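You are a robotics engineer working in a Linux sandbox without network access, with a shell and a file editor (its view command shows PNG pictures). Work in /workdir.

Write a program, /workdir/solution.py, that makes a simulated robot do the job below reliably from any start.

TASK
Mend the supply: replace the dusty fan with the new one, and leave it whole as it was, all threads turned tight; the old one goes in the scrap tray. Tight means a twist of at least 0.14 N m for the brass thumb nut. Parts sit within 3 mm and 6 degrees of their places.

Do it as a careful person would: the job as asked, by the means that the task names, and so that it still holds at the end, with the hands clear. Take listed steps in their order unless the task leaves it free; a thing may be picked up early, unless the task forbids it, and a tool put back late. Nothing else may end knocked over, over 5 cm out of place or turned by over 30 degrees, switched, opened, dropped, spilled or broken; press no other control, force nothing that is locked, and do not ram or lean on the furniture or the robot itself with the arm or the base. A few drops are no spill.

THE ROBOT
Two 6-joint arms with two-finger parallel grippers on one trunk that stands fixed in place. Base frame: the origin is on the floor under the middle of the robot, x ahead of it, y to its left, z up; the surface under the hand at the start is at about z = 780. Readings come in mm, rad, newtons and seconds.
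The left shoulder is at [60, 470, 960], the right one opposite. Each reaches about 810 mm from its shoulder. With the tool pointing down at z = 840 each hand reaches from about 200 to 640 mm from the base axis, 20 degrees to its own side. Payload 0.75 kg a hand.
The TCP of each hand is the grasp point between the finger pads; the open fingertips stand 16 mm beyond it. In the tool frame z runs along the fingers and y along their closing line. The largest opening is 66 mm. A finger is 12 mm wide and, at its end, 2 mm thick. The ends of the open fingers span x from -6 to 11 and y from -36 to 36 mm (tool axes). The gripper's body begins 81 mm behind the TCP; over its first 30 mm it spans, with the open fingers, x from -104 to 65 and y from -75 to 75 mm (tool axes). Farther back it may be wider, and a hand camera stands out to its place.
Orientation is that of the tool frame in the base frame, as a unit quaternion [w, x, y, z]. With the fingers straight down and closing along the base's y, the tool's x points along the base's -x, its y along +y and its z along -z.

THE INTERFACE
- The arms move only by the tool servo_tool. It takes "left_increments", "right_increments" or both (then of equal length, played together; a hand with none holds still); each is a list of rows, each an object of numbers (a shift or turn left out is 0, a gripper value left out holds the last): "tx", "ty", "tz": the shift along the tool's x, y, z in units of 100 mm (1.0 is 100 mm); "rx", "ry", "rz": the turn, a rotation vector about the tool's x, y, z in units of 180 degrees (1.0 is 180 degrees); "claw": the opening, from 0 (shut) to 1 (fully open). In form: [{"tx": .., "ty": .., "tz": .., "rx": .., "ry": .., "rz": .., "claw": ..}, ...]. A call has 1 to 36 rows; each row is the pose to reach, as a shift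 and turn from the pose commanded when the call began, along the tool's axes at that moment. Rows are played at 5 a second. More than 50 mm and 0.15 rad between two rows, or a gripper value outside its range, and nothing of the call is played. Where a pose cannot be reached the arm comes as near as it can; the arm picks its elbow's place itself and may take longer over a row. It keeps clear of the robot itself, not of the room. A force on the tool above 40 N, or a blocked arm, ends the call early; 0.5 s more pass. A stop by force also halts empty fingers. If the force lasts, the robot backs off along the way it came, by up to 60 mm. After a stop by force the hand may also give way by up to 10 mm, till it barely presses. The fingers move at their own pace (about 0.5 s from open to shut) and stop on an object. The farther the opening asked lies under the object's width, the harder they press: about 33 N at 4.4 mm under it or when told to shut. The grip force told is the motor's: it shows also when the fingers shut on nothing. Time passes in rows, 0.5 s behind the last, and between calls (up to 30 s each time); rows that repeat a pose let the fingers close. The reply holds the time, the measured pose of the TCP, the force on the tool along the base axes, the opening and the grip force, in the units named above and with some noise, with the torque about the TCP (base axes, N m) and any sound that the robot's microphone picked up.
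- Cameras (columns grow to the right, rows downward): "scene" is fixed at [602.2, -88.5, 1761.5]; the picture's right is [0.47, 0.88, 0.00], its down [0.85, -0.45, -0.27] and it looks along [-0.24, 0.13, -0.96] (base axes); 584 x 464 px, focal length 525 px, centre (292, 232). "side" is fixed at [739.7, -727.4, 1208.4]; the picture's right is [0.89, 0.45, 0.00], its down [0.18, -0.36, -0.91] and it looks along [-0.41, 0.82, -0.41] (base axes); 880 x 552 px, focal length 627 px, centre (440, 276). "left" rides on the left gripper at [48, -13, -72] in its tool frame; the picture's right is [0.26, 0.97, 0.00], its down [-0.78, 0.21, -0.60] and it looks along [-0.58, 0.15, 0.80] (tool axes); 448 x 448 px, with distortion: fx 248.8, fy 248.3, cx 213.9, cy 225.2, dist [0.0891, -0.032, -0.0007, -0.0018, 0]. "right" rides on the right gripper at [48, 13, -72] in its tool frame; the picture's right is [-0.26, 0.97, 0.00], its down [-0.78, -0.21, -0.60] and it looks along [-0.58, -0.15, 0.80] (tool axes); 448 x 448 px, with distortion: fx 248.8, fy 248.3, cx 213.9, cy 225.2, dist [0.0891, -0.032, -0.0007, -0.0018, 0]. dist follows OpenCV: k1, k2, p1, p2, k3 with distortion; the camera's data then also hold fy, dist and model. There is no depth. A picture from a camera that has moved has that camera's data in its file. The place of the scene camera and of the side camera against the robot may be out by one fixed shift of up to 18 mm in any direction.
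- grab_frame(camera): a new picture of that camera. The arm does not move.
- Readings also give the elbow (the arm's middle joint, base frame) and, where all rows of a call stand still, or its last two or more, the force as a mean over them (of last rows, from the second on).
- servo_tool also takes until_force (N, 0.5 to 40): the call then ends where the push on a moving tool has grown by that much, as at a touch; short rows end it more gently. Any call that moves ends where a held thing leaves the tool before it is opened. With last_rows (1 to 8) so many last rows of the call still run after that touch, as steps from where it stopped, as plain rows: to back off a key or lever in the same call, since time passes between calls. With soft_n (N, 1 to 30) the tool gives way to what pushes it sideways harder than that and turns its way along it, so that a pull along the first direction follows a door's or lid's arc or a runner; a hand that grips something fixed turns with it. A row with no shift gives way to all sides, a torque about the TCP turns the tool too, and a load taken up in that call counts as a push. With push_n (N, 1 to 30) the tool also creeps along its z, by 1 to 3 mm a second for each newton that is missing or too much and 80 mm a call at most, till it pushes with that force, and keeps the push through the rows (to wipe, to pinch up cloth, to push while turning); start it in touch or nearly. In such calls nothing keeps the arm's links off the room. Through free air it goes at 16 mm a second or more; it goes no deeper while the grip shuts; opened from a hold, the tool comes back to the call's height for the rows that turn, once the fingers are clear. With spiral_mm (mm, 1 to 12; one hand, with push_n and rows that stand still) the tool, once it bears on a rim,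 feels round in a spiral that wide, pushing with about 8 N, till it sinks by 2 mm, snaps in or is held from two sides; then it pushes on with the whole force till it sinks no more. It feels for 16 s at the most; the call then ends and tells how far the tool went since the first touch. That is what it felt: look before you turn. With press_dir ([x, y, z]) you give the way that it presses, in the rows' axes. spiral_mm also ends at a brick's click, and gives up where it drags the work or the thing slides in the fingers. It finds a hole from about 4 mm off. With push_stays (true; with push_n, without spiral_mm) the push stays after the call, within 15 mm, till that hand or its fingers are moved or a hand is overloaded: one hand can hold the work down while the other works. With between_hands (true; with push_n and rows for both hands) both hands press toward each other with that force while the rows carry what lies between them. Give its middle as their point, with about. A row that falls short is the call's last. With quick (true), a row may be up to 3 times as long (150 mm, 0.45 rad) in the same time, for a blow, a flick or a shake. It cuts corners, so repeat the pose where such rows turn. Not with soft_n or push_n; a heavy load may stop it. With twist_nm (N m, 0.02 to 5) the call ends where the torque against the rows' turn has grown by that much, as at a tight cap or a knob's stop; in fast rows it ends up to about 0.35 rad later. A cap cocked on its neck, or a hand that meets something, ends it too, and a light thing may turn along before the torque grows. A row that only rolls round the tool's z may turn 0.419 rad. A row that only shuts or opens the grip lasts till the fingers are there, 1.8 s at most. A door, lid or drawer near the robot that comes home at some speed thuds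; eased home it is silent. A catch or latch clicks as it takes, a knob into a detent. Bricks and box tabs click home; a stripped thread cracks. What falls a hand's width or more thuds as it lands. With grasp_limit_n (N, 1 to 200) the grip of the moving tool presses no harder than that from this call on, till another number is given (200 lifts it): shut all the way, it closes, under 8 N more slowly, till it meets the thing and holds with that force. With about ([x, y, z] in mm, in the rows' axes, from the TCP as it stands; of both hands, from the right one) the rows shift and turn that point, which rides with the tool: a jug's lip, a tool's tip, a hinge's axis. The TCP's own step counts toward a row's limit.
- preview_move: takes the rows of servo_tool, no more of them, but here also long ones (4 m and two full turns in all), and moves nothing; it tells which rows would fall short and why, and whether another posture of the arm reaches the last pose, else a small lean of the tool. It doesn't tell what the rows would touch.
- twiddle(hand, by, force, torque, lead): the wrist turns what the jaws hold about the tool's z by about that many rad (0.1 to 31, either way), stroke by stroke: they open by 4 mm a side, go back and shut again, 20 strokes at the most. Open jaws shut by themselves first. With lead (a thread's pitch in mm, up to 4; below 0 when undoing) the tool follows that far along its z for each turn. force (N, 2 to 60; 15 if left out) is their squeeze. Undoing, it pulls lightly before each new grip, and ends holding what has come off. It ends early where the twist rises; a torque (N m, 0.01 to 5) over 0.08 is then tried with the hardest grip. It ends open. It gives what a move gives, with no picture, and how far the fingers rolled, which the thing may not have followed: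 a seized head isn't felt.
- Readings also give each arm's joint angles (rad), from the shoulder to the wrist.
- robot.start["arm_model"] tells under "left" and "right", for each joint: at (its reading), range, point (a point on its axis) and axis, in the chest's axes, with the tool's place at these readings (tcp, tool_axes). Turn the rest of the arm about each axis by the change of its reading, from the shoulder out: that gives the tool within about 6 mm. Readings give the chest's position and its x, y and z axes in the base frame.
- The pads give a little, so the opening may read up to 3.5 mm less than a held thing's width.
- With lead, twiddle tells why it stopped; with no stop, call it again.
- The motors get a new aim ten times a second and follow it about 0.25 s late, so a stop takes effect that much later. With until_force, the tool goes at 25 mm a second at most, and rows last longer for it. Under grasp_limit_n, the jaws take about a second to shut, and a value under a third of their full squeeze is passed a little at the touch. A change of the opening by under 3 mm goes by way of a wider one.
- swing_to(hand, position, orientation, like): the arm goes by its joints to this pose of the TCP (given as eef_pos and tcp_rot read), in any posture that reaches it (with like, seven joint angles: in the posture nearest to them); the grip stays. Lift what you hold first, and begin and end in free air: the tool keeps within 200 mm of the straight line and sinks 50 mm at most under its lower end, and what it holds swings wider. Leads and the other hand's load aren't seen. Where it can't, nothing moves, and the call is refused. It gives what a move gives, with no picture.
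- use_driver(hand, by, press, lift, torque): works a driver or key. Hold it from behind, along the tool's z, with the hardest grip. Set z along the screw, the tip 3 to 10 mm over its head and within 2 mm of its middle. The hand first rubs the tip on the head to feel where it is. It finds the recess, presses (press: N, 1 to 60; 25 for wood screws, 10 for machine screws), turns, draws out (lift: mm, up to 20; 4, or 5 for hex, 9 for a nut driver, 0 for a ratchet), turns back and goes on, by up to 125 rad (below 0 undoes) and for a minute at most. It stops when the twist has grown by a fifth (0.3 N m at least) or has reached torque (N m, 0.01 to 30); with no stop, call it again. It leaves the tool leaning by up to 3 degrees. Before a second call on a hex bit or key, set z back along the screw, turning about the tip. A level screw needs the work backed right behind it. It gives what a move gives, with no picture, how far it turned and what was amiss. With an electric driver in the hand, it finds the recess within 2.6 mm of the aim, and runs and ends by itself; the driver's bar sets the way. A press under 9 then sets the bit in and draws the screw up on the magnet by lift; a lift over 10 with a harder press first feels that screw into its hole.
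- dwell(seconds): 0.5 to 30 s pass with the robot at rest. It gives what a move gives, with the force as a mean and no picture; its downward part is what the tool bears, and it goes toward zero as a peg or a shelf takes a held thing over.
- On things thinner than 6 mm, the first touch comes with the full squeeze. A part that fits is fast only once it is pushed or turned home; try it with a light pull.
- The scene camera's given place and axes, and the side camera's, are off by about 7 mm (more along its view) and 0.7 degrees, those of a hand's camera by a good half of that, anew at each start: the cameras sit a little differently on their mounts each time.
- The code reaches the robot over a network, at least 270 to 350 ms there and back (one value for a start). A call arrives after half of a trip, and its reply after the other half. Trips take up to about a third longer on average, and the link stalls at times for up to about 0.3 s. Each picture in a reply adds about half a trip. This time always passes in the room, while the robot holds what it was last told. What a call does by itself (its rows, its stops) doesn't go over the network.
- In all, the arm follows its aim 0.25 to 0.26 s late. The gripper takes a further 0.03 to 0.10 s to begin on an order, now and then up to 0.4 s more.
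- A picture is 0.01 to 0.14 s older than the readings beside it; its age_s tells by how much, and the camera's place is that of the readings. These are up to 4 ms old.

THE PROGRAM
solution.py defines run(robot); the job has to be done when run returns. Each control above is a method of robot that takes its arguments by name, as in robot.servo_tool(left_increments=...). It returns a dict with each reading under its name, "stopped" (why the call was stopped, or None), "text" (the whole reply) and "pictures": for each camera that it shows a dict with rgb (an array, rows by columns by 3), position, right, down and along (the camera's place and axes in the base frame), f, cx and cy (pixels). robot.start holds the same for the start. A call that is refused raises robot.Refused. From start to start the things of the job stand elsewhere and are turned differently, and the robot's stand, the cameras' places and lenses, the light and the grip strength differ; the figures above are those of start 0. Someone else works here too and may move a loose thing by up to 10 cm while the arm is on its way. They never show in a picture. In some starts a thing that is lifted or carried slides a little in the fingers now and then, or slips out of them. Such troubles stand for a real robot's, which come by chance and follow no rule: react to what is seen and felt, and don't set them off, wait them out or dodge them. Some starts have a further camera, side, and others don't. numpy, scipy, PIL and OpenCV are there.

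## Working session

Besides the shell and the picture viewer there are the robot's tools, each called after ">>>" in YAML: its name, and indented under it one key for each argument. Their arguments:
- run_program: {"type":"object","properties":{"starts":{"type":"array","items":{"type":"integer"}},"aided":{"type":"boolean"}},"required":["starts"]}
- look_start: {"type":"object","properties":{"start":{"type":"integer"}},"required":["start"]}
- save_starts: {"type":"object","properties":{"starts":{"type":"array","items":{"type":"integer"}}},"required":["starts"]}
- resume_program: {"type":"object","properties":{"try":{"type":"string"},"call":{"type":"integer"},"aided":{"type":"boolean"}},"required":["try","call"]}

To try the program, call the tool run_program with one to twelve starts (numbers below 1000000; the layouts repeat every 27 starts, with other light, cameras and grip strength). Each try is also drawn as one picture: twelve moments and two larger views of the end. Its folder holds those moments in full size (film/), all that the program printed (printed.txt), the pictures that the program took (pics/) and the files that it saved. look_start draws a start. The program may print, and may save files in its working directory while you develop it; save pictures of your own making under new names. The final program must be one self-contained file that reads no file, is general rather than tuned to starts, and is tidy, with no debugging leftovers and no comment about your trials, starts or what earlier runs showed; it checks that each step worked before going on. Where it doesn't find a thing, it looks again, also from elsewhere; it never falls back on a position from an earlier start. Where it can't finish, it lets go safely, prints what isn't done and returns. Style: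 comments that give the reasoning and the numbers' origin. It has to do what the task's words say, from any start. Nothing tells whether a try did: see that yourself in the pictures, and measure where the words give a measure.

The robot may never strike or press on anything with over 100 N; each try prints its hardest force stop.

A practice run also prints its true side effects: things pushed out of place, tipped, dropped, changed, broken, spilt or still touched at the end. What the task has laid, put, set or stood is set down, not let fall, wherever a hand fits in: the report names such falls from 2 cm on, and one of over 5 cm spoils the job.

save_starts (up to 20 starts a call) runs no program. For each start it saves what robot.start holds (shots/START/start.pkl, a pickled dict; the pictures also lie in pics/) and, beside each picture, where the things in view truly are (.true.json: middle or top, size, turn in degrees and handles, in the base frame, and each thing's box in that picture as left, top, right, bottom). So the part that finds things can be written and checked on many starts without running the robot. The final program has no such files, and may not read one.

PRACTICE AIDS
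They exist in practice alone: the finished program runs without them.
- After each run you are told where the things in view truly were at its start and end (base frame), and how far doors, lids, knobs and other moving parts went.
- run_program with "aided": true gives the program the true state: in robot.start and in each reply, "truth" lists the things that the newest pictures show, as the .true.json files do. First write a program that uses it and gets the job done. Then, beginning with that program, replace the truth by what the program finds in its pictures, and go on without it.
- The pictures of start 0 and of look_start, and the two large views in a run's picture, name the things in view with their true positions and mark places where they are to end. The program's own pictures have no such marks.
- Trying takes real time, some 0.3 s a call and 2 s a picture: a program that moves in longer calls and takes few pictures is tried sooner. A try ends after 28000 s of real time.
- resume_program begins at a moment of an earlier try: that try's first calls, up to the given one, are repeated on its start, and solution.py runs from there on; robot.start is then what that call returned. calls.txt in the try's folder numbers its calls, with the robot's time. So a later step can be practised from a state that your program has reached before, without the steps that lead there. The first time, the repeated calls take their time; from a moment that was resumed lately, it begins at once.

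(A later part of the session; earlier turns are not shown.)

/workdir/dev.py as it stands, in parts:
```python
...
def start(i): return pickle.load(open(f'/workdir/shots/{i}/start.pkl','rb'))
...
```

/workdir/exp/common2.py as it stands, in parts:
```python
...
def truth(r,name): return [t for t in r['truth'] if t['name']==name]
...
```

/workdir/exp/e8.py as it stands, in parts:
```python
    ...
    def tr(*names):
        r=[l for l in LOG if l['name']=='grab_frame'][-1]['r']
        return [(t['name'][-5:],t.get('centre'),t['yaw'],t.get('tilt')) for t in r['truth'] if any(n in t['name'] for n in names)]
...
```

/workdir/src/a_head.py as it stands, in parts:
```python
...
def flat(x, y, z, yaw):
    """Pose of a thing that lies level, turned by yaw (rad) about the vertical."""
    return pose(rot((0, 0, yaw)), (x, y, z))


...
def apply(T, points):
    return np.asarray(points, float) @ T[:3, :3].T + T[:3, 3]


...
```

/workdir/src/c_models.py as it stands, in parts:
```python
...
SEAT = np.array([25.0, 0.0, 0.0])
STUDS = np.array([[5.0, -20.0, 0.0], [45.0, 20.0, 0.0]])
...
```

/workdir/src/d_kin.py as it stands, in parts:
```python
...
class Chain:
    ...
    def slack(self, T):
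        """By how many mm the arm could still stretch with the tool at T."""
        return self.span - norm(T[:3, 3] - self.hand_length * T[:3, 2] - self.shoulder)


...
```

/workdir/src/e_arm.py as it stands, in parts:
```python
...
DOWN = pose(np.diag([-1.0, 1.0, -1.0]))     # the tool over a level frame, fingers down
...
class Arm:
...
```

```bash
cd /workdir && cat src/d_kin.py src/e_arm.py src/f_lid.py
```

```text
# ---------------------------------------------------------------------------------------------
# The arm's kinematics
# ---------------------------------------------------------------------------------------------

class Chain:
    """Forward and inverse kinematics of one arm, from the model that the robot gives."""

    def __init__(self, model, chest):
        self.used = [i for i, axis in enumerate(model["axis"]) if norm(axis) > 0.5]
        self.at = np.array(model["at"])[self.used]
        self.range = np.array(model["range"])[self.used]
        self.points = apply(chest, np.array(model["point"])[self.used])
        self.axes = unit(np.array(model["axis"])[self.used] @ chest[:3, :3].T)
        u, _, vt = np.linalg.svd(np.array(model["tool_axes"]).T)
        self.tool = chest @ pose(u @ vt, model["tcp"])
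        self.shoulder = self.points[1]
        self.span = norm(self.points[2] - self.points[1]) + norm(self.points[4] - self.points[2])
        upper, fore = self.points[2] - self.points[1], self.points[4] - self.points[2]
        self.straight = self.at[2] - np.arccos(unit(upper) @ unit(fore))    # the elbow's reading then
        self.hand_length = norm(self.tool[:3, 3] - self.points[4])

    def forward(self, q):
        """The tool's pose and the Jacobian (shift and turn in base axes for each joint)."""
        T, points, axes = np.eye(4), [], []
        for angle, point, axis in zip(q - self.at, self.points, self.axes):
            points.append(apply(T, point))
            axes.append(T[:3, :3] @ axis)
            R = rot(axis * angle)
            T = T @ pose(R, point - R @ point)
        T = T @ self.tool
        return T, np.hstack([np.cross(axes, T[:3, 3] - points), axes]).T

    def inverse(self, T, q):
        """The joint angles next to q that give the pose T (whatever their ranges), or None."""
        q = np.array(q, float)
        for _ in range(40):
            now, jacobian = self.forward(q)
            error = difference(T, now)
            if norm(error[:3]) < 0.005 and norm(error[3:]) < 2e-5:
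                return q
            step = np.linalg.lstsq(jacobian, error, rcond=None)[0]
            q += step * min(1, 0.3 / np.abs(step).max())
        return None

    def slack(self, T):
        """By how many mm the arm could still stretch with the tool at T."""
        return self.span - norm(T[:3, 3] - self.hand_length * T[:3, 2] - self.shoulder)


def difference(A, B):
    """From pose B to pose A: the shift and the rotation vector, in the axes that they are given in."""
    return np.concatenate([A[:3, 3] - B[:3, 3], rotvec(A[:3, :3] @ B[:3, :3].T)])


def moved(T, d):
    """The pose that lies by the difference d from T."""
    return pose(rot(d[3:]) @ T[:3, :3], T[:3, 3] + d[:3])


# ---------------------------------------------------------------------------------------------
# One arm: moving it, and knowing where its tool truly is
# ---------------------------------------------------------------------------------------------

class Trouble(Exception):
    """A step did not work, and the job cannot go on as planned."""


DOWN = pose(np.diag([-1.0, 1.0, -1.0]))     # the tool over a level frame, fingers down
FULL_GAP = 66.0
TIP = 15.2
TICK = 2 * np.pi / 4096
# How far the aim must lead each joint (rad) before it turns, downwards and upwards in its angle.
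LEAD = np.array([[-2.5, -28, -6, -3, -5, -3], [2.5, 4, 7, 3, 3, 3]]) / 1000
LEAD_ROOM = np.array([5, 16, 14, 10, 10, 10]) / 1000


class Arm:
    def __init__(self, robot, side, latest):
        self.robot, self.side, self.latest = robot, side, latest
        chest = pose(np.array(latest["chest axes"]).T, latest["chest position"])
        self.chain = Chain(latest["arm_model"][side], chest)
        self.aim = self.read
        self.lead = LEAD.copy()
        self.error = np.zeros(6)                # from the read pose to the true one
        self.mount = inv(nominal_mount(side))   # the tool in the camera's frame

    def reading(self, name):
        return np.array(self.latest[f"{self.side}_{name}"], float)

    @property
    def read(self):
        w, x, y, z = self.reading("tcp_rot")
        return pose(Rotation.from_quat([x, y, z, w]).as_matrix(), self.reading("eef_pos"))

    @property
    def joints(self):
        return self.reading("joint angles")[self.chain.used]

    @property
    def gap(self):
        return float(self.reading("finger_gap"))

    @property
    def tool(self):
        return moved(self.read, self.error)

    @property
    def camera(self):
        return self.tool @ inv(self.mount)

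    def as_read(self, T):
        return moved(T, -self.error)

    def call(self, control, **arguments):
        reply = getattr(self.robot, control)(**arguments)
        self.latest.update(reply)
        return reply

    def play(self, aims, gap=None, **options):
        """Plays the poses as rows.  True if they all ran; else the aim is where the tool stands."""
        gaps = gap if isinstance(gap, list) else [gap] * len(aims)
        for first in range(0, len(aims), 36):
            rows = []
            for aim, gap in zip(aims[first:first + 36], gaps[first:]):
                step = small(inv(self.aim) @ aim) / np.repeat([100, np.pi], 3)
                rows.append(dict(zip(("tx", "ty", "tz", "rx", "ry", "rz"), step.tolist())))
                if gap is not None:
                    rows[-1]["claw"] = float(np.clip(gap / FULL_GAP, 0, 1))
            reply = self.call("servo_tool", **{f"{self.side}_increments": rows}, **options)
            if reply["stopped"] or "out of reach" in reply["text"] or "push_n" in options:
                self.aim = self.read
                return False
            self.aim = aim
        return True

    def way(self, goal, step):
        """Poses from the present aim to another, no more than step (mm) apart, easing in and out.

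        The wrist goes in a straight line, which stays within reach if both ends do, and the hand
        rolls whichever way keeps its last joint within range."""
        start, length = self.aim, self.chain.hand_length
        swing = np.cross(start[:3, 2], goal[:3, 2])
        swing = unit(swing) * np.arctan2(norm(swing), start[:3, 2] @ goal[:3, 2])
        roll = rotvec((rot(swing) @ start[:3, :3]).T @ goal[:3, :3])[2]
        wrists = [T[:3, 3] - length * T[:3, 2] for T in (start, goal)]
        unrolled = self.chain.inverse(pose(rot(swing) @ start[:3, :3], goal[:3, 3]), self.joints)
        if unrolled is not None:
            roll = wrap(unrolled[5] + self.roll_sign * roll) - unrolled[5]
            roll *= self.roll_sign
        travel = max(norm(goal[:3, 3] - start[:3, 3]), norm(wrists[1] - wrists[0]))
        count = int(np.ceil(1.25 * max(travel / step, np.hypot(norm(swing), roll) / 0.13, 0.1)))
        poses = []
        for t in np.arange(1, count + 1) / count:
            t -= 0.25 * np.sin(2 * np.pi * t) / (2 * np.pi)
            R = rot(swing * t) @ start[:3, :3] @ rot((0, 0, roll * t))
            poses.append(pose(R, wrists[0] + t * (wrists[1] - wrists[0]) + length * R[:, 2]))
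        return poses

    @property
    def roll_sign(self):
        return float(np.sign(self.chain.axes[5] @ self.chain.tool[:3, 2]))

    def led(self, change):
        """The aim under which the joints turn by change (rad); those with no change keep theirs."""
        now = self.joints
        aims = self.chain.inverse(self.aim, now)
        aims = now if aims is None else aims
        wanted = now + change + np.where(change > 0, self.lead[1], self.lead[0])
        aims = np.where(np.abs(change) > TICK / 2, wanted, aims)
        aims[2] = max(aims[2], self.chain.straight + 0.02)
        return np.clip(aims, self.chain.range[:, 0] + 0.004, self.chain.range[:, 1] - 0.004)

    def move(self, goal, gap=None, step=35, **options):
        """To a true pose, as near as the soft joints get at one go (2 to 3 mm)."""
        target = self.as_read(goal)
        q = self.chain.inverse(target, self.joints)
        if q is None:
            raise Trouble(f"the {self.side} hand cannot reach {goal[:3, 3].round()}")
        q[5] = wrap(q[5])
        poses = self.way(self.chain.forward(self.led(q - self.joints))[0], step)
        return self.play(poses + poses[-1:], gap, **options)

    def eased(self, aims, shoulder):
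        """The pose for these joint aims, but with the shoulder's where it holds that angle."""
        aims = aims.copy()
        aims[1] = shoulder + self.lead[:, 1].mean()
        return self.chain.forward(aims)[0]

    @property
    def resting(self):
        """An aim under which the arm stays where it is."""
        return self.eased(self.led(np.zeros(6)), self.joints[1])

    def turn_joints(self, change, learn=True, **options):
        """A small move by the joints, which also learns the lead that each one needs."""
        before, aims = self.joints, self.led(change)
        rows = self.way(self.chain.forward(aims)[0], 10)
        done = self.play(rows + rows[-1:] * 2 + [self.eased(aims, before[1] + change[1])], **options)
        if done and learn:
            for j in np.flatnonzero(np.abs(change) > TICK / 2):
                way, short = int(change[j] > 0), before[j] + change[j] - self.joints[j]
                if (self.joints[j] - before[j]) * np.sign(change[j]) < TICK / 2:
                    short = np.sign(change[j]) * max(1.5 * abs(short), 3 * TICK)
                self.lead[way, j] += 0.5 * short
                self.lead[1 - way, j] += 0.2 * short
            self.lead = np.clip(self.lead, LEAD - LEAD_ROOM, LEAD + LEAD_ROOM)
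        return done

    def tap(self, down, **options):
        """Lowers (or lifts) the tool by a few mm with the shoulder alone."""
        change = np.zeros(6)
        change[1] = -down / self.chain.forward(self.joints)[1][2, 1]
        return self.turn_joints(change, **options)

    def correct(self, d, height=1.0, **options):
        """Moves the tool by a small difference d, with as few joints as will do.

        Every joint that turns stops up to 1 mm off at the tool.  The waist and the wrist's pitch
        are the finest, and the shoulder alone moves the tool almost straight up or down, at the
        price of a little tilt; so the elbow and the forearm's roll are used only when needed."""
        jacobian = self.chain.forward(self.joints)[1]
        joints = [0, 4, 5] + ([1] if abs(d[2]) > height else [])
        rows = [0, 1, 5] + ([2] if abs(d[2]) > height else [])
        change = np.zeros(6)
        change[joints] = np.linalg.solve(jacobian[np.ix_(rows, joints)], d[rows])
        left = d - jacobian @ change
        if norm(left[3:5]) > np.radians(1.0) or abs(left[2]) > 1.5 * height:
            # Damping keeps the elbow from swinging far for little gain when the arm is stretched.
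            weights = np.array([1, 1, 1, 150, 150, 150])
            system = np.vstack([jacobian * weights[:, None], np.eye(6) * 8])
            change = np.linalg.lstsq(system, np.append(d * weights, np.zeros(6)), rcond=None)[0]
        return self.turn_joints(change, **options)

    def settle(self, goal, sideways=1.0, height=1.5, tries=4):
        """Corrects by the readings till the tool is within the given mm of a true pose."""
        for attempt in range(tries + 1):
            d = difference(goal, self.tool)
            there = norm(d[:2]) < sideways and abs(d[2]) < height and norm(d[3:]) < np.radians(1.2)
            if there or attempt == tries:
                return there
            self.correct(d, height * 0.7)

    def roll_rows(self, start, angle):
        count = int(np.ceil(abs(angle) / 0.41))
        return [start @ flat(0, 0, 0, angle * k / count) for k in range(1, count + 1)]

    def set_gap(self, gap, **options):
        self.play([self.aim] * 3, gap, **options)

    def picture(self):
        return View(self.robot.grab_frame(camera=self.side)["pictures"][self.side])

    def fingers(self):
        return [apply(self.mount, solid) for solid in finger_solids(self.gap)]

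    def calibrate(self):
        """Finds the tool in the camera's frame from the outline of the open fingers."""
        view, edges, nominal = self.picture(), finger_edges(self.gap), inv(nominal_mount(self.side))
        fit = fit_edges(view, edges, slide_edges(view, edges, nominal, 26), (5, 5, 5, 0.3, 0.3, 0.3),
                        reaches=(14, 10, 6, 3, 2, 1.5), prior=nominal)
        self.mount = fit.T
        return fit.share() > 0.9

    def level_by(self, T, trust=1.0):
        """Corrects the tool's tilt by a level thing seen at T in the camera's frame."""
        normal = (self.camera @ T)[:3, 2]
        self.error[3:] += trust * np.cross(normal, [0, 0, 1])


def slot_pattern(view, T, hidden):
    """How well the picture's light and dark match the eight slots (a correlation).

    The edges alone fit nearly as well one slot further on; the plain lid at both ends tells."""
    x, y = np.meshgrid(np.arange(-72, -8, 3), np.arange(-24, 25, 8))
    pixels = view.project(apply(T, np.stack([x, y, 0 * x], -1))).reshape(-1, 2)
    light = ((x % 6 != 0) | (x < -66) | (x > -24)).ravel()
    seen = view.inside(pixels) & (view.sample(pixels, hidden.astype(np.float32)) < 0.01)
    if min(np.sum(seen & light), np.sum(seen & ~light)) < 3:
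        return 0.0
    return float(np.corrcoef(view.sample(pixels)[seen].sum(1) + 1e-6 * light[seen], light[seen])[0, 1])


def lid_score(view, fit, hidden):
    ends = fit.edges.group == "outline"
    ends &= np.abs(fit.edges.across[:, 0]) > 0.5
    return (slot_pattern(view, fit.T, hidden) + fit.share("slot") + fit.share("outline")
            + 0.5 * fit.share("screw") + 0.5 * fit.share("slot end")
            + (0.5 * fit.agrees[ends].mean() if ends.sum() > 3 else 0))


def fit_lid(view, guess, in_front, on_lid, wide):
    """The lid's pose in the camera's frame, or None.

    in_front are solids in the camera's frame and on_lid solids in the lid's that hide part of it."""
    def hidden(T):
        return view.mask(in_front + [apply(T, solid) for solid in on_lid])

    outline = LID.where(LID.group == "outline")
    sigma = (20, 20, 10, 4, 4, 4) if wide else (4, 4, 4, 1.5, 1.5, 1.5)
    starts = [guess]
    if wide:
        starts += [slide_edges(view, edges, guess, 45, view.mask(in_front), turns=(-6, -3, 0, 3, 6))
                   for edges in (outline, LID)]
    fits = []
    for T in starts:
        cover = hidden(T)
        rough = fit_edges(view, outline, T, sigma, cover, reaches=(10, 7, 5, 3) if wide else (6, 4, 3)).T
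        for start in [T] + [rough @ shift(x, 0, 0) for x in ((0, -3, 3, -6, 6, -12, 12) if wide else (0, -3, 3))]:
            cover = hidden(start)
            fit = fit_edges(view, LID, start, (20, 20, 20, 5, 5, 5), cover, reaches=(3, 2, 2, 1.5))
            fits.append((lid_score(view, fit, cover), fit))
    fit = max(fits, key=lambda pair: pair[0])[1]
    cover = hidden(fit.T)
    fit = fit_edges(view, LID, fit.T, (20, 20, 20, 5, 5, 5), cover, reaches=(2, 1.5))
    fit.score = lid_score(view, fit, cover)
    return fit


STACK = [box(-1, 51, -26, 26, 0, 28)] + [drum(stud, 11, 27, 42) for stud in STUDS]
```

```bash
cd /workdir && cat exp/common2.py exp/e7.py exp/e8.py dev.py truth.py
```

```text
import pickle
np.set_printoptions(precision=2,suppress=True,linewidth=200)
def deg(v): return np.r_[v[:3],np.degrees(v[3:])]
LOG=[]
class Spy:
    def __init__(s,robot): s._r=robot; s.start=robot.start; s.Refused=robot.Refused; s.n=0
    def __getattr__(s,name):
        def f(**kw):
            r=getattr(s._r,name)(**kw); s.n+=1; LOG.append(dict(n=s.n,name=name,kw=kw,r=r)); return r
        return f
def extra(r):
    return [l for l in r['text'].split('\n') if not any(l.startswith(k) for k in ('time_s','left_','right_','chest','left joints','right joints'))]
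def save(): pickle.dump(LOG,open('log.pkl','wb'))
def truth(r,name): return [t for t in r['truth'] if t['name']==name]
def supply(robot):
    t=truth(robot.start,'power supply')[0]
    return flat(*t['centre'][:2],830,np.radians(t['yaw']))
def look(a,S,on=STACK,wide=False,held=()):
    v=a.picture(); f=fit_lid(v,inv(a.camera)@S,a.fingers()+[apply(a.mount,h) for h in held],on,wide)
    LOG[-1].update(T=f.T,mount=a.mount,gap=a.gap)
    a.level_by(f.T); W=a.camera@f.T; a.error[2]+=830-(W@shift(25,0,0))[2,3]
    S2=flat(W[0,3],W[1,3],830,yaw_of(W))
    print('  look',a.robot.n,round(f.score,2),deg(difference(S2@shift(25,0,0),S@shift(25,0,0)))[[0,1,5]],'err',deg(a.error)[2:5])
    return S2
def rep(a,tag,G=None):
    print(tag,a.robot.n,a.latest['time_s'],deg(difference(a.tool,G)) if G is not None else a.tool[:3,3],'F',a.reading('contact_force'),'M',a.reading('ft_torque'),'gap',a.gap,a.reading('grip_force'),a.latest['stopped'],extra(a.latest))
def run(robot):
    try: main(Spy(robot))
    finally: save()
def arms(robot):
    latest=dict(robot.start)
    L,R=Arm(robot,'left',latest),Arm(robot,'right',latest)
    S=supply(robot); c=apply(S,SEAT)
    a,b=sorted((L,R),key=lambda a:-min(a.chain.slack(S@flat(*s[:2],50,0)@DOWN) for s in STUDS))
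    return a,b,S
def lastpic():
    return View(list([l for l in LOG if l['name']=='grab_frame'][-1]['r']['pictures'].values())[0])
def nut_at(a,S,xy,z):
    v=lastpic(); T=inv(a.camera)@S@shift(xy[0],xy[1],z)
    f=fit_edges(v,NUT,slide_edges(v,NUT,T,12),(3,3,3,.2,.2,.01),reaches=(3,2,1.5))
    P=inv(S)@a.camera@f.T; top=apply(P,(0,0,14)); cam=(inv(S)@a.camera)[:3,3]; ray=top-cam
    k=(np.array(xy[:2])-cam[:2])@ray[:2]/(ray[:2]@ray[:2])
    return P[:3,3],(cam+k*ray)[2]-14,f.share('rim'),f.share('hole')
CREEPERS=(476,349)
def sync(a,T):
    x,y,z,w=Rotation.from_matrix(T[:3,:3]).as_quat()
    a.call('swing_to',hand=a.side,position=T[:3,3].tolist(),orientation=[w,x,y,z]); a.aim=T
    rep(a,'swung',T); a.play([T]*5); rep(a,'held',T)
def off(a): return ((a.chain.inverse(a.aim,a.joints)-a.joints)*1000).round(0)
def relaxed(a):
    q=a.joints; aims=a.chain.inverse(a.aim,q); aims[1]=q[1]+a.lead[:,1].mean()
    return a.chain.forward(aims)[0]
def creep(a,S,at):
    a.move(at(25,0,70,90)); S=look(a,S)
    for j,offs in ((1,(0,-24,5,-28,-6,-18,3,-30,8,-12)),(2,(-5,5,-10,10,-15,15,0,-8,8,0)),(4,(-4,4,-8,8,-12,12,0)),(0,(-2,2,-3,3,-5,5,0))):
        for o in offs:
            q=a.joints; aims=a.chain.inverse(a.aim,q)
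            if j!=1: aims[1]=q[1]-0.012
            aims[j]=q[j]+o/1000; A=a.chain.forward(aims)[0]; t0=a.latest['time_s']
            a.play([A]*2); q1=a.joints; t1=a.latest['time_s']; a.play([A]*15); q2=a.joints
            print('CREEP j',j+1,o,'dq',((q1-q)*1000).round(1),round(t1-t0,1),((q2-q)*1000).round(1),round(a.latest['time_s']-t0,1),'off',off(a),a.reading('contact_force'))
def main(robot):
    a,b,S=arms(robot); sg=1 if a.side=='left' else -1
    sync(b,flat(300,-380*sg,1020,0)@DOWN)
    T=a.read.copy(); T[:3,:3]=DOWN[:3,:3]; T[2,3]=1020; sync(a,T); print(a.calibrate())
    st={'S':S}
    def at(x,y,z,yaw): return st['S']@flat(x,y,z,np.radians(yaw))@DOWN
    def lk(**k): st['S']=look(a,st['S'],**k)
    def servo(x,y,z,yaw,side=0.9,h=1.5,n=5,**k):
        for it in range(n+1):
            d=difference(at(x,y,z,yaw),a.tool); print('     d',deg(d),off(a))
            if (norm(d[:2])<side and abs(d[2])<h) or it==n: return
            a.correct(d,h*.7,learn=False); lk(**k)
    def rel(): 
        P=inv(st['S'])@a.tool@DOWN; return P[:3,3],np.degrees(yaw_of(P))
    def tr(*names):
        r=[l for l in LOG if l['name']=='grab_frame'][-1]['r']
        print('   TRUTH',[(t['name'][-5:],t.get('centre'),t['yaw'],t.get('tilt')) for t in r['truth'] if any(n in t['name'] for n in names)])
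    a.move(at(10,0,105,90)); lk(wide=True)
    if round(S[0,3]) in CREEPERS: return creep(a,st['S'],at)
    def spot(used):
        best=None
        things=[np.array(t['centre'][:2]) for t in robot.start['truth'] if t['name'] in('new fan','scrap tray') and 'centre' in t]
        for x in range(330,560,10):
            for y in range(-400,400,10):
                p=inv(S)@[x,y,830,1]
                if norm(np.maximum(np.abs(p[:2])-LID_HALF,0))<65 or any(norm(u-[x,y])<75 for u in used) or any(norm(u-[x,y])<130 for u in things): continue
                if a.chain.slack(flat(x,y,797,0)@DOWN)<30: continue
                c=norm(apply(S,SEAT)[:2]-[x,y])
                if best is None or c<best[0]: best=(c,np.array([x,y]))
        used.append(best[1]); return best[1]
    used=[]
    def park(zt,gap):
        U=a.tool.copy(); U[2,3]=925; a.move(U); xy=spot(used); U[:2,3]=xy; a.move(U); robot.grab_frame(camera=a.side)
        U[2,3]=zt+12; a.move(U,step=20); robot.grab_frame(camera=a.side); rep(a,'over table',U); tr('nut','guard','dusty')
        U[2,3]=zt-4; a.move(U,step=4); robot.grab_frame(camera=a.side); rep(a,'on table',U); tr('nut','guard','dusty')
        a.play([relaxed(a)]*3,gap); U[2,3]=zt+50; a.move(U,step=15); robot.grab_frame(camera=a.side); tr('nut','guard','dusty'); U[2,3]=925; a.move(U)
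    def trials(x,y,z,yaw,rise,offs,names,**k):
        for dx,dy,dyaw in offs:
            servo(x+dx,y+dy,z+rise+3,yaw+dyaw,side=0.6,h=2,**k); p0=rel()
            d=np.zeros(6); d[2]=-13; a.correct(d,learn=False); rep(a,'pressed'); lk(**k); p1=rel()
            print('TRIAL',names,(dx,dy,dyaw),'before',p0[0]-[x,y,z+rise],round(p0[1]-yaw,1),'after',p1[0]-[x,y,z+rise],round(p1[1]-yaw,1)); tr(names,'supply')
            U=a.tool.copy(); U[2,3]=830+z+rise+6; a.move(U,step=4); lk(**k); tr(names,'supply')
    for i,c in enumerate(STUDS):
        a.move(at(c[0],c[1],75,90),gap=32)
        q6=2.8*a.roll_sign; G=at(c[0],c[1],66,90)@flat(0,0,0,(q6-a.joints[5])*a.roll_sign)
        a.move(G); yaw=np.degrees(yaw_of(inv(st['S'])@G@DOWN)); lk()
        for k in range(7):
            servo(c[0],c[1],47+0.6*k,yaw,side=1.3,h=2.5)
            A=relaxed(a); rows=a.roll_rows(A,-5.6)
            a.play([A,A]+rows+rows[-1:],gap=0 if k==0 else 17); rep(a,'turned')
            if k==6: break
            E=a.aim; rows=a.roll_rows(E,(q6-a.joints[5])*a.roll_sign)
            a.play([E,E]+rows+rows[-1:],gap=32); lk(); tr('nut')
        held=[drum((0,0,0),11,0,22)]
        lk(held=held); p,y0=rel(); print('GRIP',p,y0); tr('nut')
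        U=a.tool.copy(); U[2,3]+=12; a.move(U,step=3); rep(a,'lifted'); lk(held=held); tr('nut','supply')
        U[2,3]+=20; a.move(U,step=5); rep(a,'lifted'); lk(held=held); tr('nut','supply')
        if i==0: trials(p[0],p[1],p[2],y0,4,((2.5,0,0),(0,1.6,0),(-1,0,0),(0,0,0)),'nut',held=held)
        park(780+p[2]-31,32)
    for name,z,rise,h in (('guard',37.3,15,7),('dusty',20,35,20)):
        a.move(at(25,0,95,90),gap=66); lk(wide=True); a.move(at(25,0,z+25,90),step=10); lk(); a.move(at(25,0,z+1,90),step=6); lk(); servo(25,0,z,90,side=1.5,h=1.3)
        a.play([relaxed(a)]*4,42); rep(a,'gripped')
        held=[box(-28,28,-26,26,17-h-5,20)]
        lk(held=held); p,y0=rel(); print('GRIP',p,y0); tr(name,'supply')
        for up in (8,rise+6):
            a.move(at(p[0],p[1],p[2]+up,y0),step=3); rep(a,'lifted'); lk(held=held); tr(name,'supply')
        trials(p[0],p[1],p[2],y0,rise,((2.5,0,0),(0,1.6,0),(0,0,3),(-1,0,0),(0,0,0)),name,held=held)
        park(780+p[2]-(20 if name=='guard' else 0),66)
    for yaw in (90,0):
        a.move(at(25,0,70,yaw)); lk(wide=True)
    nf=truth(robot.start,'new fan')[0]
    for z in (900,850,820):
        G=flat(*nf['centre'][:2],z,np.radians(nf['yaw']))@DOWN
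        if a.chain.slack(G)>5: a.move(G); robot.grab_frame(camera=a.side)
def sync(a,T):
    x,y,z,w=Rotation.from_matrix(T[:3,:3]).as_quat()
    a.call('swing_to',hand=a.side,position=T[:3,3].tolist(),orientation=[w,x,y,z]); a.aim=T
def off(a): return ((a.chain.inverse(a.aim,a.joints)-a.joints)*1000).round(0)
def main(robot):
    a,b,S=arms(robot); sg=1 if a.side=='left' else -1
    sync(b,flat(300,-380*sg,1020,0)@DOWN)
    T=a.read.copy(); T[:3,:3]=DOWN[:3,:3]; T[2,3]=1020; sync(a,T); print(a.calibrate())
    st={'S':S}
    def at(x,y,z,yaw): return st['S']@flat(x,y,z,np.radians(yaw))@DOWN
    def lk(**k): st['S']=look(a,st['S'],**k)
    def servo(x,y,z,yaw,side=0.9,h=1.5,n=5,**k):
        for it in range(n+1):
            d=difference(at(x,y,z,yaw),a.tool); print('     d',it,deg(d),off(a))
            if (norm(d[:2])<side and abs(d[2])<h) or it==n: return
            a.correct(d,h*.7); lk(**k)
    def rel(): 
        P=inv(st['S'])@a.tool@DOWN; return P[:3,3],np.degrees(yaw_of(P))
    def tr(*names):
        r=[l for l in LOG if l['name']=='grab_frame'][-1]['r']
        return [(t['name'][-5:],t.get('centre'),t['yaw'],t.get('tilt')) for t in r['truth'] if any(n in t['name'] for n in names)]
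    held=[drum((0,0,0),11,0,22)]
    def inhand():
        v=lastpic(); T=a.mount@pose(DOWN[:3,:3],(0,0,17)); E=nut_edges(T); hid=v.mask(a.fingers())
        f=fit_edges(v,E,slide_edges(v,E,T,10,hid),(4,1,4,.5,20,.01),hid,reaches=(3,2,1.5),prior=T)
        return f.T
    def nutrel(tag):
        N=inhand(); P=inv(st['S'])@a.camera@N; H=inv(a.mount)@N
        print(tag,a.robot.n,'nut-stud',P[:3,3]-STUDS[0],'tcp-stud',rel()[0]-STUDS[0],'inhand',H[:3,3],'tilt',np.degrees(H[0,2]).round(1),'Fz',a.reading('contact_force')[2],tr('nut')[0]); return H
    a.move(at(10,0,105,90)); lk(wide=True)
    c=STUDS[0]
    a.move(at(c[0],c[1],75,90),gap=32)
    q6=2.8*a.roll_sign; G=at(c[0],c[1],66,90)@flat(0,0,0,(q6-a.joints[5])*a.roll_sign)
    a.move(G); yaw=np.degrees(yaw_of(inv(st['S'])@G@DOWN)); lk()
    for k in range(7):
        servo(c[0],c[1],46.5+0.6*k,yaw,side=1.3,h=2)
        A=a.resting; rows=a.roll_rows(A,-5.6)
        if k==0:
            for r in [A]+[A@flat(0,0,0,-x) for x in (.05,.1,.15,.2,.3,.4,.5,.6)]:
                a.play([r]*3,gap=0); print('LOOSEN',off(a)[5],a.joints[5],a.reading('ft_torque'),extra(a.latest))
            rows=rows[1:]; A=rows[0]
        a.play([A,A]+rows+rows[-1:],gap=0 if k in(0,6) else 17)
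        if k==6: break
        E=a.aim; rows=a.roll_rows(E,(q6-a.joints[5])*a.roll_sign)
        a.play([E,E]+rows+rows[-1:],gap=32); lk()
    lk(held=held); H=nutrel('GRIP'); p,y0=rel(); zn=H[2,3]
    U=a.tool.copy(); U[2,3]+=9; a.move(U,step=3); lk(held=held); nutrel('lifted')
    ex=flat(0,0,0,np.radians(y0))[:2,:2]
    for o in ((0,0),(1.5,0),(0,1.5),(-1.5,0),(2.5,0),(0,-2.5),(0,0)):
        xy=c[:2]+ex@o
        servo(xy[0],xy[1],37.5+zn,y0,side=0.6,h=1.5,held=held); nutrel(f'HOVER {o}')
        a.tap(-(rel()[0][2]-zn-31),learn=False) if False else a.tap(rel()[0][2]-zn-31,learn=False); lk(held=held); nutrel('   tap1')
        if rel()[0][2]-zn>32:
            a.tap(3,learn=False); lk(held=held); nutrel('   tap2')
        if rel()[0][2]-zn>32:
            aims=a.led(np.zeros(6)); aims[1]=a.joints[1]+a.lead[1,1]+0.004; A=a.chain.forward(aims)[0]
            a.play([A]+[A@flat(0,0,0,x) for x in (.3,.6,.9,1.2,.9,.6,.3,0)]+[a.resting]); lk(held=held); nutrel('   rolled')
        if o!=(0,0) or k==6:
            a.tap(-(38-(rel()[0][2]-zn))); lk(held=held); nutrel('   up')
        k=0
    # screw down
    for k in range(9):
        aims=a.led(np.zeros(6)); aims[1]=a.joints[1]+a.lead[1,1]; A=a.chain.forward(aims)[0]
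        q0=a.joints[5]; rows=a.roll_rows(A,(q6-q0)*a.roll_sign)
        ok=a.play([A,A]+rows+rows[-1:],gap=17,twist_nm=0.1); print('SCREW',k,ok,round(a.joints[5]-q0,2),a.reading('ft_torque'),a.latest['stopped'],extra(a.latest))
        lk(held=held); nutrel('   turned')
        E=a.resting; rows=a.roll_rows(E,(-q6-a.joints[5])*a.roll_sign)
        a.play([E,E]+rows+rows[-1:],gap=32); lk(); print(tr('nut','supply'))
        servo(c[0],c[1],max(46.5,50-0.6*k),rel()[1],side=1.3,h=2)
        if not ok and k>3: break
    aims=a.led(np.zeros(6)); aims[1]=a.joints[1]+a.lead[1,1]; A=a.chain.forward(aims)[0]
    a.play([A]*4,gap=0)
    for x in np.arange(1,26)*0.04:
        a.play([A@flat(0,0,0,x)]*3); m=a.reading('ft_torque'); t=''
        if round(x/0.04)%3==0: robot.grab_frame(camera=a.side); t=tr('nut','supply')
        print('TIGHT',round(x,2),off(a)[5],a.joints[5],m,a.gap,extra(a.latest),t)
    a.play([a.aim]*3,gap=32); robot.grab_frame(camera=a.side); print(tr('nut','supply'))
import glob,pickle,cv2,numpy as np,mont
from truth import truth
np.set_printoptions(precision=2,suppress=True,linewidth=200)
def load(upto='y'):
    src=''.join(open(f).read() for f in sorted(glob.glob('/workdir/src/*.py')) if f.split('/')[-1][0]<=upto)
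    g={}; exec(compile(src,'src','exec'),g); return g
globals().update({k:v for k,v in load().items() if not k.startswith('__')})
def start(i): return pickle.load(open(f'/workdir/shots/{i}/start.pkl','rb'))
def draw(view,fits,s=2,gamma=0.8,box=None):
    im=cv2.resize((255*view.rgb[:,:,::-1]**gamma).astype('u1'),None,fx=s,fy=s,interpolation=cv2.INTER_CUBIC)
    for f in fits:
        if f is None: continue
        for p,ok in zip(view.project(apply(f.T,f.edges.points)),f.agrees):
            cv2.circle(im,tuple((((p+.5)*s-.5)*16).round().astype(int)),14,(0,255,0) if ok else (0,0,255),-1,cv2.LINE_AA,4)
    if box: im=im[box[1]*s:box[3]*s,box[0]*s:box[2]*s]
    return im
def deg(v): return np.r_[v[:3],np.degrees(v[3:])]
def rectify(view,T,x0,x1,y0,y1,s=8,z=0,gamma=1):
    X,Y=np.meshgrid(np.arange(x0,x1,1/s),np.arange(y1,y0,-1/s))
    q=view.project(apply(T,np.stack([X,Y,0*X+z],-1))).astype('f4')
    im=cv2.remap((255*view.rgb[:,:,::-1]**gamma).astype('u1'),q,None,cv2.INTER_CUBIC)
    st=5 if s>=10 else 10
    for x in range(-200,201,st):
        cv2.line(im,(int((x-x0)*s),0),(int((x-x0)*s),10),(0,255,0)); cv2.putText(im,str(x),(int((x-x0)*s),22),0,.4,(0,255,0))
        cv2.line(im,(0,int((y1-x)*s)),(10,int((y1-x)*s)),(0,255,0)); cv2.putText(im,str(x),(12,int((y1-x)*s)),0,.4,(0,255,0))
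    return im
def log(run): return pickle.load(open(f'/workdir/runs/{run}/log.pkl','rb'))
def pic(L,n):
    l=[l for l in L if l['name']=='grab_frame' and l['n']>=n][0]
    return l,View(list(l['r']['pictures'].values())[0])
def show(run,ns,box=None,s=1,cols=3,gamma=0.8):
    L=log(run) if isinstance(run,str) else run; ims=[]
    for n in ns:
        l,v=pic(L,n); im=draw(v,[],s=s,gamma=gamma,box=box).copy(); cv2.putText(im,str(l['n']),(3,14),0,.5,(0,255,0)); ims.append(im)
    mont.mont(ims,'/workdir/v/m.png',cols,1)
import json, numpy as np
def truth(i):
    T={}
    for c in ['scene','side','left','right']:
        try: t=json.load(open(f'/workdir/shots/{i}/pics/000_{c}.true.json'))['things']
        except: continue
        for x in t:
            key=(tuple(x.get('centre',x.get('top'))),x['yaw'])
            if key not in T.setdefault(x['name'],[]): T[x['name']].append(key)
    return T
```

View /workdir/start0/pics/000_scene.png

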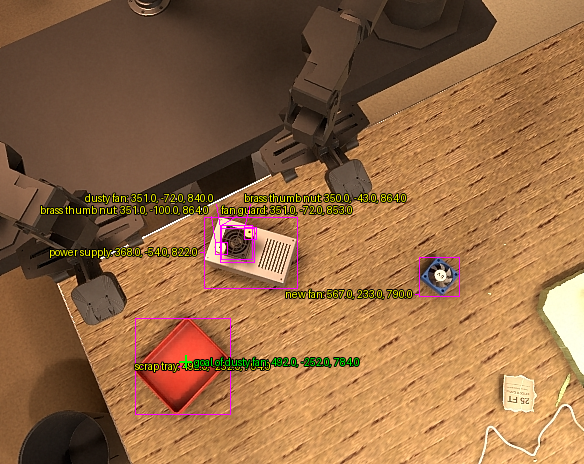

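View /workdir/start0/pics/000_side.png

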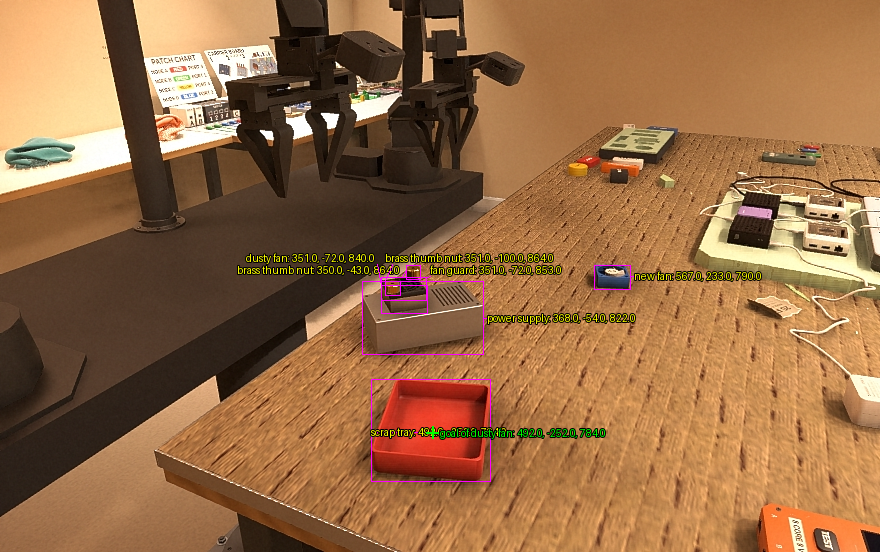

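```bash
cd /workdir && cat tab.py && python3 tab.py | head -30; cat shots/0/pics/000_scene.true.json; ls runs; ls runs/010_start0 runs/010_start0/film | head -40
```

```text
import pickle, json, glob, numpy as np
for i in range(40):
    s=pickle.load(open(f'shots/{i}/start.pkl','rb'))
    T={}
    for c in ['scene','side','left','right']:
        try: t=json.load(open(f'shots/{i}/pics/000_{c}.true.json'))['things']
        except: continue
        for k,x in enumerate(t):
            T.setdefault(x['name'],[])
            key=(tuple(x.get('centre',x.get('top'))),x['yaw'],tuple(x['size']))
            if key not in T[x['name']]: T[x['name']].append(key)
    print(i, list(s['pictures']), s['left_eef_pos'], s['right_eef_pos'], s['chest position'])
    for n,v in T.items():
        if n!='scrap': print('    ',n,v)
0 ['scene', 'right', 'left', 'side'] [340.4, 91.2, 1008.5] [339.6, -241.8, 1049.0] [-0.1, 0.0, 960.2]
     power supply [((368.0, -54.0, 822.0), -134.0, (150.0, 86.0, 85.0))]
     new fan [((567.0, 233.0, 790.0), -159.0, (50.0, 50.0, 20.0))]
     fan guard [((351.0, -72.0, 853.0), -134.0, (50.0, 50.0, 7.0))]
     brass thumb nut [((350.0, -43.0, 864.0), -134.0, (20.0, 20.0, 14.0)), ((351.0, -100.0, 864.0), -134.0, (20.0, 20.0, 14.0))]
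     dusty fan [((351.0, -72.0, 840.0), -134.0, (50.0, 50.0, 20.0))]
     scrap tray [((492.0, -252.0, 794.0), -71.0, (130.0, 110.0, 28.0))]
1 ['scene', 'right', 'left', 'side'] [330.5, 123.5, 1038.2] [322.5, -142.3, 1032.7] [0.1, 0.2, 959.8]
     power supply [((464.0, -31.0, 822.0), -135.0, (150.0, 86.0, 85.0))]
     new fan [((420.0, 131.0, 790.0), 144.0, (50.0, 50.0, 20.0))]
     fan guard [((446.0, -49.0, 853.0), -135.0, (50.0, 50.0, 7.0))]
     brass thumb nut [((446.0, -20.0, 864.0), -135.0, (20.0, 20.0, 14.0)), ((446.0, -77.0, 864.0), -135.0, (20.0, 20.0, 14.0))]
     dusty fan [((446.0, -49.0, 840.0), -135.0, (50.0, 50.0, 20.0))]
     scrap tray [((369.0, -222.0, 794.0), -57.0, (130.0, 110.0, 28.0))]
2 ['scene', 'right', 'left', 'side'] [407.6, 248.4, 1010.3] [341.7, -85.7, 1030.8] [0.1, 0.0, 959.9]
     power supply [((441.0, 145.0, 822.0), -108.0, (150.0, 86.0, 85.0))]
     new fan [((601.0, 99.0, 790.0), 79.0, (50.0, 50.0, 20.0))]
     fan guard [((433.0, 121.0, 853.0), -108.0, (50.0, 50.0, 7.0))]
     brass thumb nut [((420.0, 146.0, 864.0), -108.0, (20.0, 20.0, 14.0)), ((446.0, 96.0, 864.0), -108.0, (20.0, 20.0, 14.0))]
     dusty fan [((433.0, 121.0, 840.0), -108.0, (50.0, 50.0, 20.0))]
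     scrap tray [((513.0, -25.0, 794.0), -89.0, (130.0, 110.0, 28.0))]
3 ['scene', 'right', 'left', 'side'] [295.8, 194.3, 1107.8] [278.4, -75.0, 1083.0] [0.1, -0.1, 960.1]
     power supply [((493.0, 83.0, 822.0), -131.0, (150.0, 86.0, 85.0))]
     new fan [((662.0, 143.0, 790.0), -126.0, (50.0, 50.0, 20.0))]
     fan guard [((476.0, 64.0, 853.0), -131.0, (50.0, 50.0, 7.0))]
     brass thumb nut [((475.0, 92.0, 864.0), -131.0, (20.0, 20.0, 14.0)), ((478.0, 36.0, 864.0), -131.0, (20.0, 20.0, 14.0))]
     dusty fan [((476.0, 64.0, 840.0), -131.0, (50.0, 50.0, 20.0))]
     scrap tray [((549.0, -157.0, 794.0), -115.0, (130.0, 110.0, 28.0))]
4 ['scene', 'right', 'left', 'side'] [274.6, 90.1, 1084.8] [363.4, -203.9, 1010.1] [-0.1, 0.1, 959.9]
     power supply [((392.0, -16.0, 822.0), -114.0, (150.0, 86.0, 85.0))]
{"time_s": 0.0, "things": [{"name": "power supply", "centre": [368.0, -54.0, 822.0], "size": [150.0, 86.0, 85.0], "yaw": -134.0, "tilt": 0, "foot_top_z": [780.0, 865.0], "box": [204, 217, 297, 288]}, {"name": "new fan", "centre": [567.0, 233.0, 790.0], "size": [50.0, 50.0, 20.0], "yaw": -159.0, "tilt": 0, "foot_top_z": [780.0, 800.0], "box": [419, 257, 459, 296]}, {"name": "fan guard", "centre": [351.0, -72.0, 853.0], "size": [50.0, 50.0, 7.0], "yaw": -134.0, "tilt": 0, "foot_top_z": [850.0, 857.0], "box": [221, 225, 252, 259]}, {"name": "brass thumb nut", "centre": [350.0, -43.0, 864.0], "size": [20.0, 20.0, 14.0], "yaw": -134.0, "tilt": 0, "foot_top_z": [857.0, 871.0], "box": [244, 227, 256, 239]}, {"name": "brass thumb nut", "centre": [351.0, -100.0, 864.0], "size": [20.0, 20.0, 14.0], "yaw": -134.0, "tilt": 0, "foot_top_z": [857.0, 871.0], "box": [215, 242, 227, 254]}, {"name": "dusty fan", "centre": [351.0, -72.0, 840.0], "size": [50.0, 50.0, 20.0], "yaw": -134.0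, "tilt": 0, "foot_top_z": [830.0, 850.0], "box": [220, 228, 254, 262]}, {"name": "scrap", "top": [492.0, -252.0, 784.0], "size": [124.0, 104.0], "yaw": -71.0}, {"name": "scrap tray", "centre": [492.0, -252.0, 794.0], "size": [130.0, 110.0, 28.0], "yaw": -71.0, "tilt": 0, "foot_top_z": [780.0, 808.0], "box": [135, 318, 230, 414]}]}003_start0
004_start0
005_start0
006_start0
007_start0
007_start2
007_start26
007_start8
008_start0
008_start2
008_start8
009_start0
009_start10
009_start2
009_start8
010_start0
010_start2
010_start6
010_start8
runs/010_start0:
calls.txt
film
film.png
log.pkl
pics
printed.txt
solution.py

runs/010_start0/film:
00_0s.png
01_23s.png
02_41s.png
03_71s.png
04_98s.png
05_131s.png
06_156s.png
07_195s.png
08_246s.png
09_315s.png
10_373s.png
11_451s.pngTraceback (most recent call last):
  File "/workdir/tab.py", line 14, in <module>
    if n!='scrap': print('    ',n,v)
                   ~~~~~^^^^^^^^^^^^
BrokenPipeError: [Errno 32] Broken pipe
```

```bash
cd /workdir && cat > t16.py <<'EOF'
from dev import *
for i in range(40):
    s=start(i); T=truth(i)
    latest=dict(s); L,R=Arm(None,'left',latest),Arm(None,'right',latest)
    (c,yaw)=T['power supply'][0]; S=flat(c[0],c[1],830,np.radians(yaw))
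    def sl(x,y,z): return [round(a.chain.slack(flat(x,y,z,0)@DOWN)) for a in (L,R)]
    n=[sl(*apply(S,st+[0,0,47])) for st in STUDS]
    f=sl(*apply(S,SEAT+[0,0,20]))
    nf=T['new fan'][0][0]; tr=T['scrap tray'][0][0]
    print(i,'S',c[:2],yaw,'nuts',n,'fan',f,'| new',nf[:2],T['new fan'][0][1],sl(nf[0],nf[1],800),'| tray',tr[:2],sl(tr[0],tr[1],804),'side' in s['pictures'])
EOF
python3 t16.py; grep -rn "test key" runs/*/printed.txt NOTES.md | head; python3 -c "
from dev import *
s=start(0); print(s.keys()); print(s['arm_model']['left']); print(s['text'])"
```

```text
0 S (368.0, -54.0) -134.0 nuts [[4, 77], [-45, 121]] fan [-16, 105] | new (567.0, 233.0) -159.0 [45, -262] | tray (492.0, -252.0) [-237, 120] True
1 S (464.0, -31.0) -135.0 nuts [[-29, 2], [-74, 43]] fan [-47, 27] | new (420.0, 131.0) 144.0 [110, -96] | tray (369.0, -222.0) [-153, 207] True
2 S (441.0, 145.0) -108.0 nuts [[108, -118], [56, -89]] fan [87, -99] | new (601.0, 99.0) 79.0 [-51, -180] | tray (513.0, -25.0) [-66, -31] True
3 S (493.0, 83.0) -131.0 nuts [[33, -103], [-8, -61]] fan [18, -78] | new (662.0, 143.0) -126.0 [-80, -254] | tray (549.0, -157.0) [-190, 24] True
4 S (392.0, -16.0) -114.0 nuts [[20, 40], [-35, 69]] fan [-3, 60] | new (614.0, 200.0) -148.0 [-12, -264] | tray (569.0, -55.0) [-127, -52] True
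5 S (460.0, -15.0) -110.0 nuts [[-19, 0], [-74, 22]] fan [-42, 16] | new (452.0, 153.0) 128.0 [100, -131] | tray (488.0, -216.0) [-204, 106] True
6 S (383.0, 95.0) -71.0 nuts [[100, -37], [49, -43]] fan [80, -35] | new (511.0, 208.0) -1.0 [83, -209] | tray (541.0, -140.0) [-172, 21] True
7 S (433.0, 80.0) -95.0 nuts [[65, -55], [10, -41]] fan [42, -43] | new (541.0, 27.0) 2.0 [-49, -87] | tray (515.0, -147.0) [-162, 46] True
8 S (476.0, -70.0) -112.0 nuts [[-71, 29], [-126, 48]] fan [-95, 44] | new (541.0, 159.0) -41.0 [32, -187] | tray (504.0, -255.0) [-245, 110] True
9 S (422.0, 132.0) -102.0 nuts [[111, -95], [57, -72]] fan [89, -79] | new (536.0, -27.0) -114.0 [-83, -46] | tray (405.0, -165.0) [-118, 143] True
10 S (349.0, -3.0) -119.0 nuts [[54, 50], [0, 87]] fan [32, 74] | new (474.0, 136.0) -46.0 [72, -129] | tray (375.0, -220.0) [-154, 201] True
11 S (396.0, -65.0) -63.0 nuts [[-40, 87], [-82, 64]] fan [-57, 81] | new (527.0, 62.0) 103.0 [-15, -103] | tray (376.0, -247.0) [-179, 217] True
12 S (437.0, 83.0) -133.0 nuts [[72, -72], [30, -27]] fan [56, -45] | new (353.0, -91.0) -50.0 [-28, 125] | tray (425.0, -257.0) [-209, 181] True
13 S (329.0, -46.0) -119.0 nuts [[26, 96], [-29, 132]] fan [3, 120] | new (520.0, 168.0) -30.0 [54, -182] | tray (516.0, -75.0) [-106, 1] True
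14 S (421.0, -10.0) -66.0 nuts [[-7, 29], [-53, 11]] fan [-25, 25] | new (440.0, 197.0) 109.0 [136, -163] | tray (390.0, -239.0) [-177, 201] True
15 S (382.0, -55.0) -14.0 nuts [[-38, 84], [-40, 31]] fan [-34, 63] | new (327.0, 103.0) 166.0 [150, -27] | tray (355.0, -258.0) [-181, 240] True
16 S (441.0, 68.0) -171.0 nuts [[59, -75], [46, -19]] fan [58, -43] | new (557.0, -38.0) -12.0 [-106, -54] | tray (494.0, -187.0) [-183, 86] True
17 S (498.0, -120.0) -137.0 nuts [[-119, 39], [-164, 75]] fan [-138, 63] | new (498.0, 56.0) -30.0 [2, -80] | tray (429.0, -316.0) [-264, 204] True
18 S (377.0, -158.0) -21.0 nuts [[-124, 161], [-128, 109]] fan [-122, 141] | new (516.0, -30.0) -113.0 [-72, -29] | tray (393.0, -346.0) [-276, 248] True
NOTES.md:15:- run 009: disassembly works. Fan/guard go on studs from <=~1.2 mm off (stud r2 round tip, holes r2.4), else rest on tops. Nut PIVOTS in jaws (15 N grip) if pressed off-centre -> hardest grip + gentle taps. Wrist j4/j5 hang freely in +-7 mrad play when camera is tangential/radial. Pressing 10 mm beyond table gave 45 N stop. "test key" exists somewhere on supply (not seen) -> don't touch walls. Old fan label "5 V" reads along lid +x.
dict_keys(['stopped', 'text', 'time_s', 'left_eef_pos', 'left_tcp_rot', 'left_contact_force', 'left_ft_torque', 'left_finger_gap', 'left_grip_force', 'left_joint angles', 'left_elbow', 'right_eef_pos', 'right_tcp_rot', 'right_contact_force', 'right_ft_torque', 'right_finger_gap', 'right_grip_force', 'right_joint angles', 'right_elbow', 'chest position', 'chest axes', 'pictures', 'arm_model'])
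{'at': [0.9334, 0.41312, 0.0, 1.16588, 0.00017, 1.58092, 0.92782], 'range': [[-3.05433, 3.05433], [-1.81514, 1.22173], [0.0, 0.0], [0.03491, 3.10669], [-3.05433, 3.05433], [-1.8326, 2.19911], [-3.05433, 3.05433]], 'point': [[60.0, 470.0, -48.1], [60.0, 470.0, 0.0], [60.0, 470.0, 0.0], [164.1, 329.4, 250.8], [283.1, 168.6, 249.2], [342.7, 88.3, 248.4], [341.5, 89.8, 143.7]], 'axis': [[0.0, 0.0, -1.0], [0.8037, 0.5951, 0.0], [0.0, 0.0, 0.0], [0.8037, 0.5951, 0.0], [-0.5951, 0.8036, 0.0082], [0.8037, 0.5951, -0.0001], [0.011, -0.0147, 0.9998]], 'slides': [False, False, False, False, False, False, False], 'tcp': [340.5, 91.2, 48.7], 'tool_axes': [[-0.9999, 0.0047, 0.0103], [0.0048, 0.9999, 0.0146], [-0.0103, 0.0147, -0.9998]]}
time_s: 0.0
left_eef_pos: [340.4, 91.2, 1008.5]
left_tcp_rot: [-0.005, 0.003, 1.0, 0.007]
left_contact_force: [-0.3, -0.4, -0.2]
left_ft_torque: [0.02, 0.0, -0.02]
left_finger_gap: 66.0
left_grip_force: 0.0
left_joint angles: [0.934, 0.414, 0.0, 1.166, 0.0, 1.581, 0.929]
left_elbow: [164.0, 329.1, 1210.9]
right_eef_pos: [339.6, -241.8, 1049.0]
right_tcp_rot: [-0.006, -0.002, 1.0, -0.004]
right_contact_force: [-0.2, -0.1, -0.3]
right_ft_torque: [0.02, 0.0, 0.03]
right_finger_gap: 66.0
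right_grip_force: 0.0
right_joint angles: [0.684, 0.016, 0.0, 1.59, 0.002, 1.552, 0.677]
right_elbow: [110.0, -429.9, 1259.0]
chest position: [-0.1, 0.0, 960.2]
chest axes: [[1.0, -0.0002, 0.0], [0.0002, 1.0, 0.0], [0.0, 0.0, 1.0]]Traceback (most recent call last):
  File "/workdir/t16.py", line 9, in <module>
    nf=T['new fan'][0][0]; tr=T['scrap tray'][0][0]
                              ~^^^^^^^^^^^^^^
KeyError: 'scrap tray'
```

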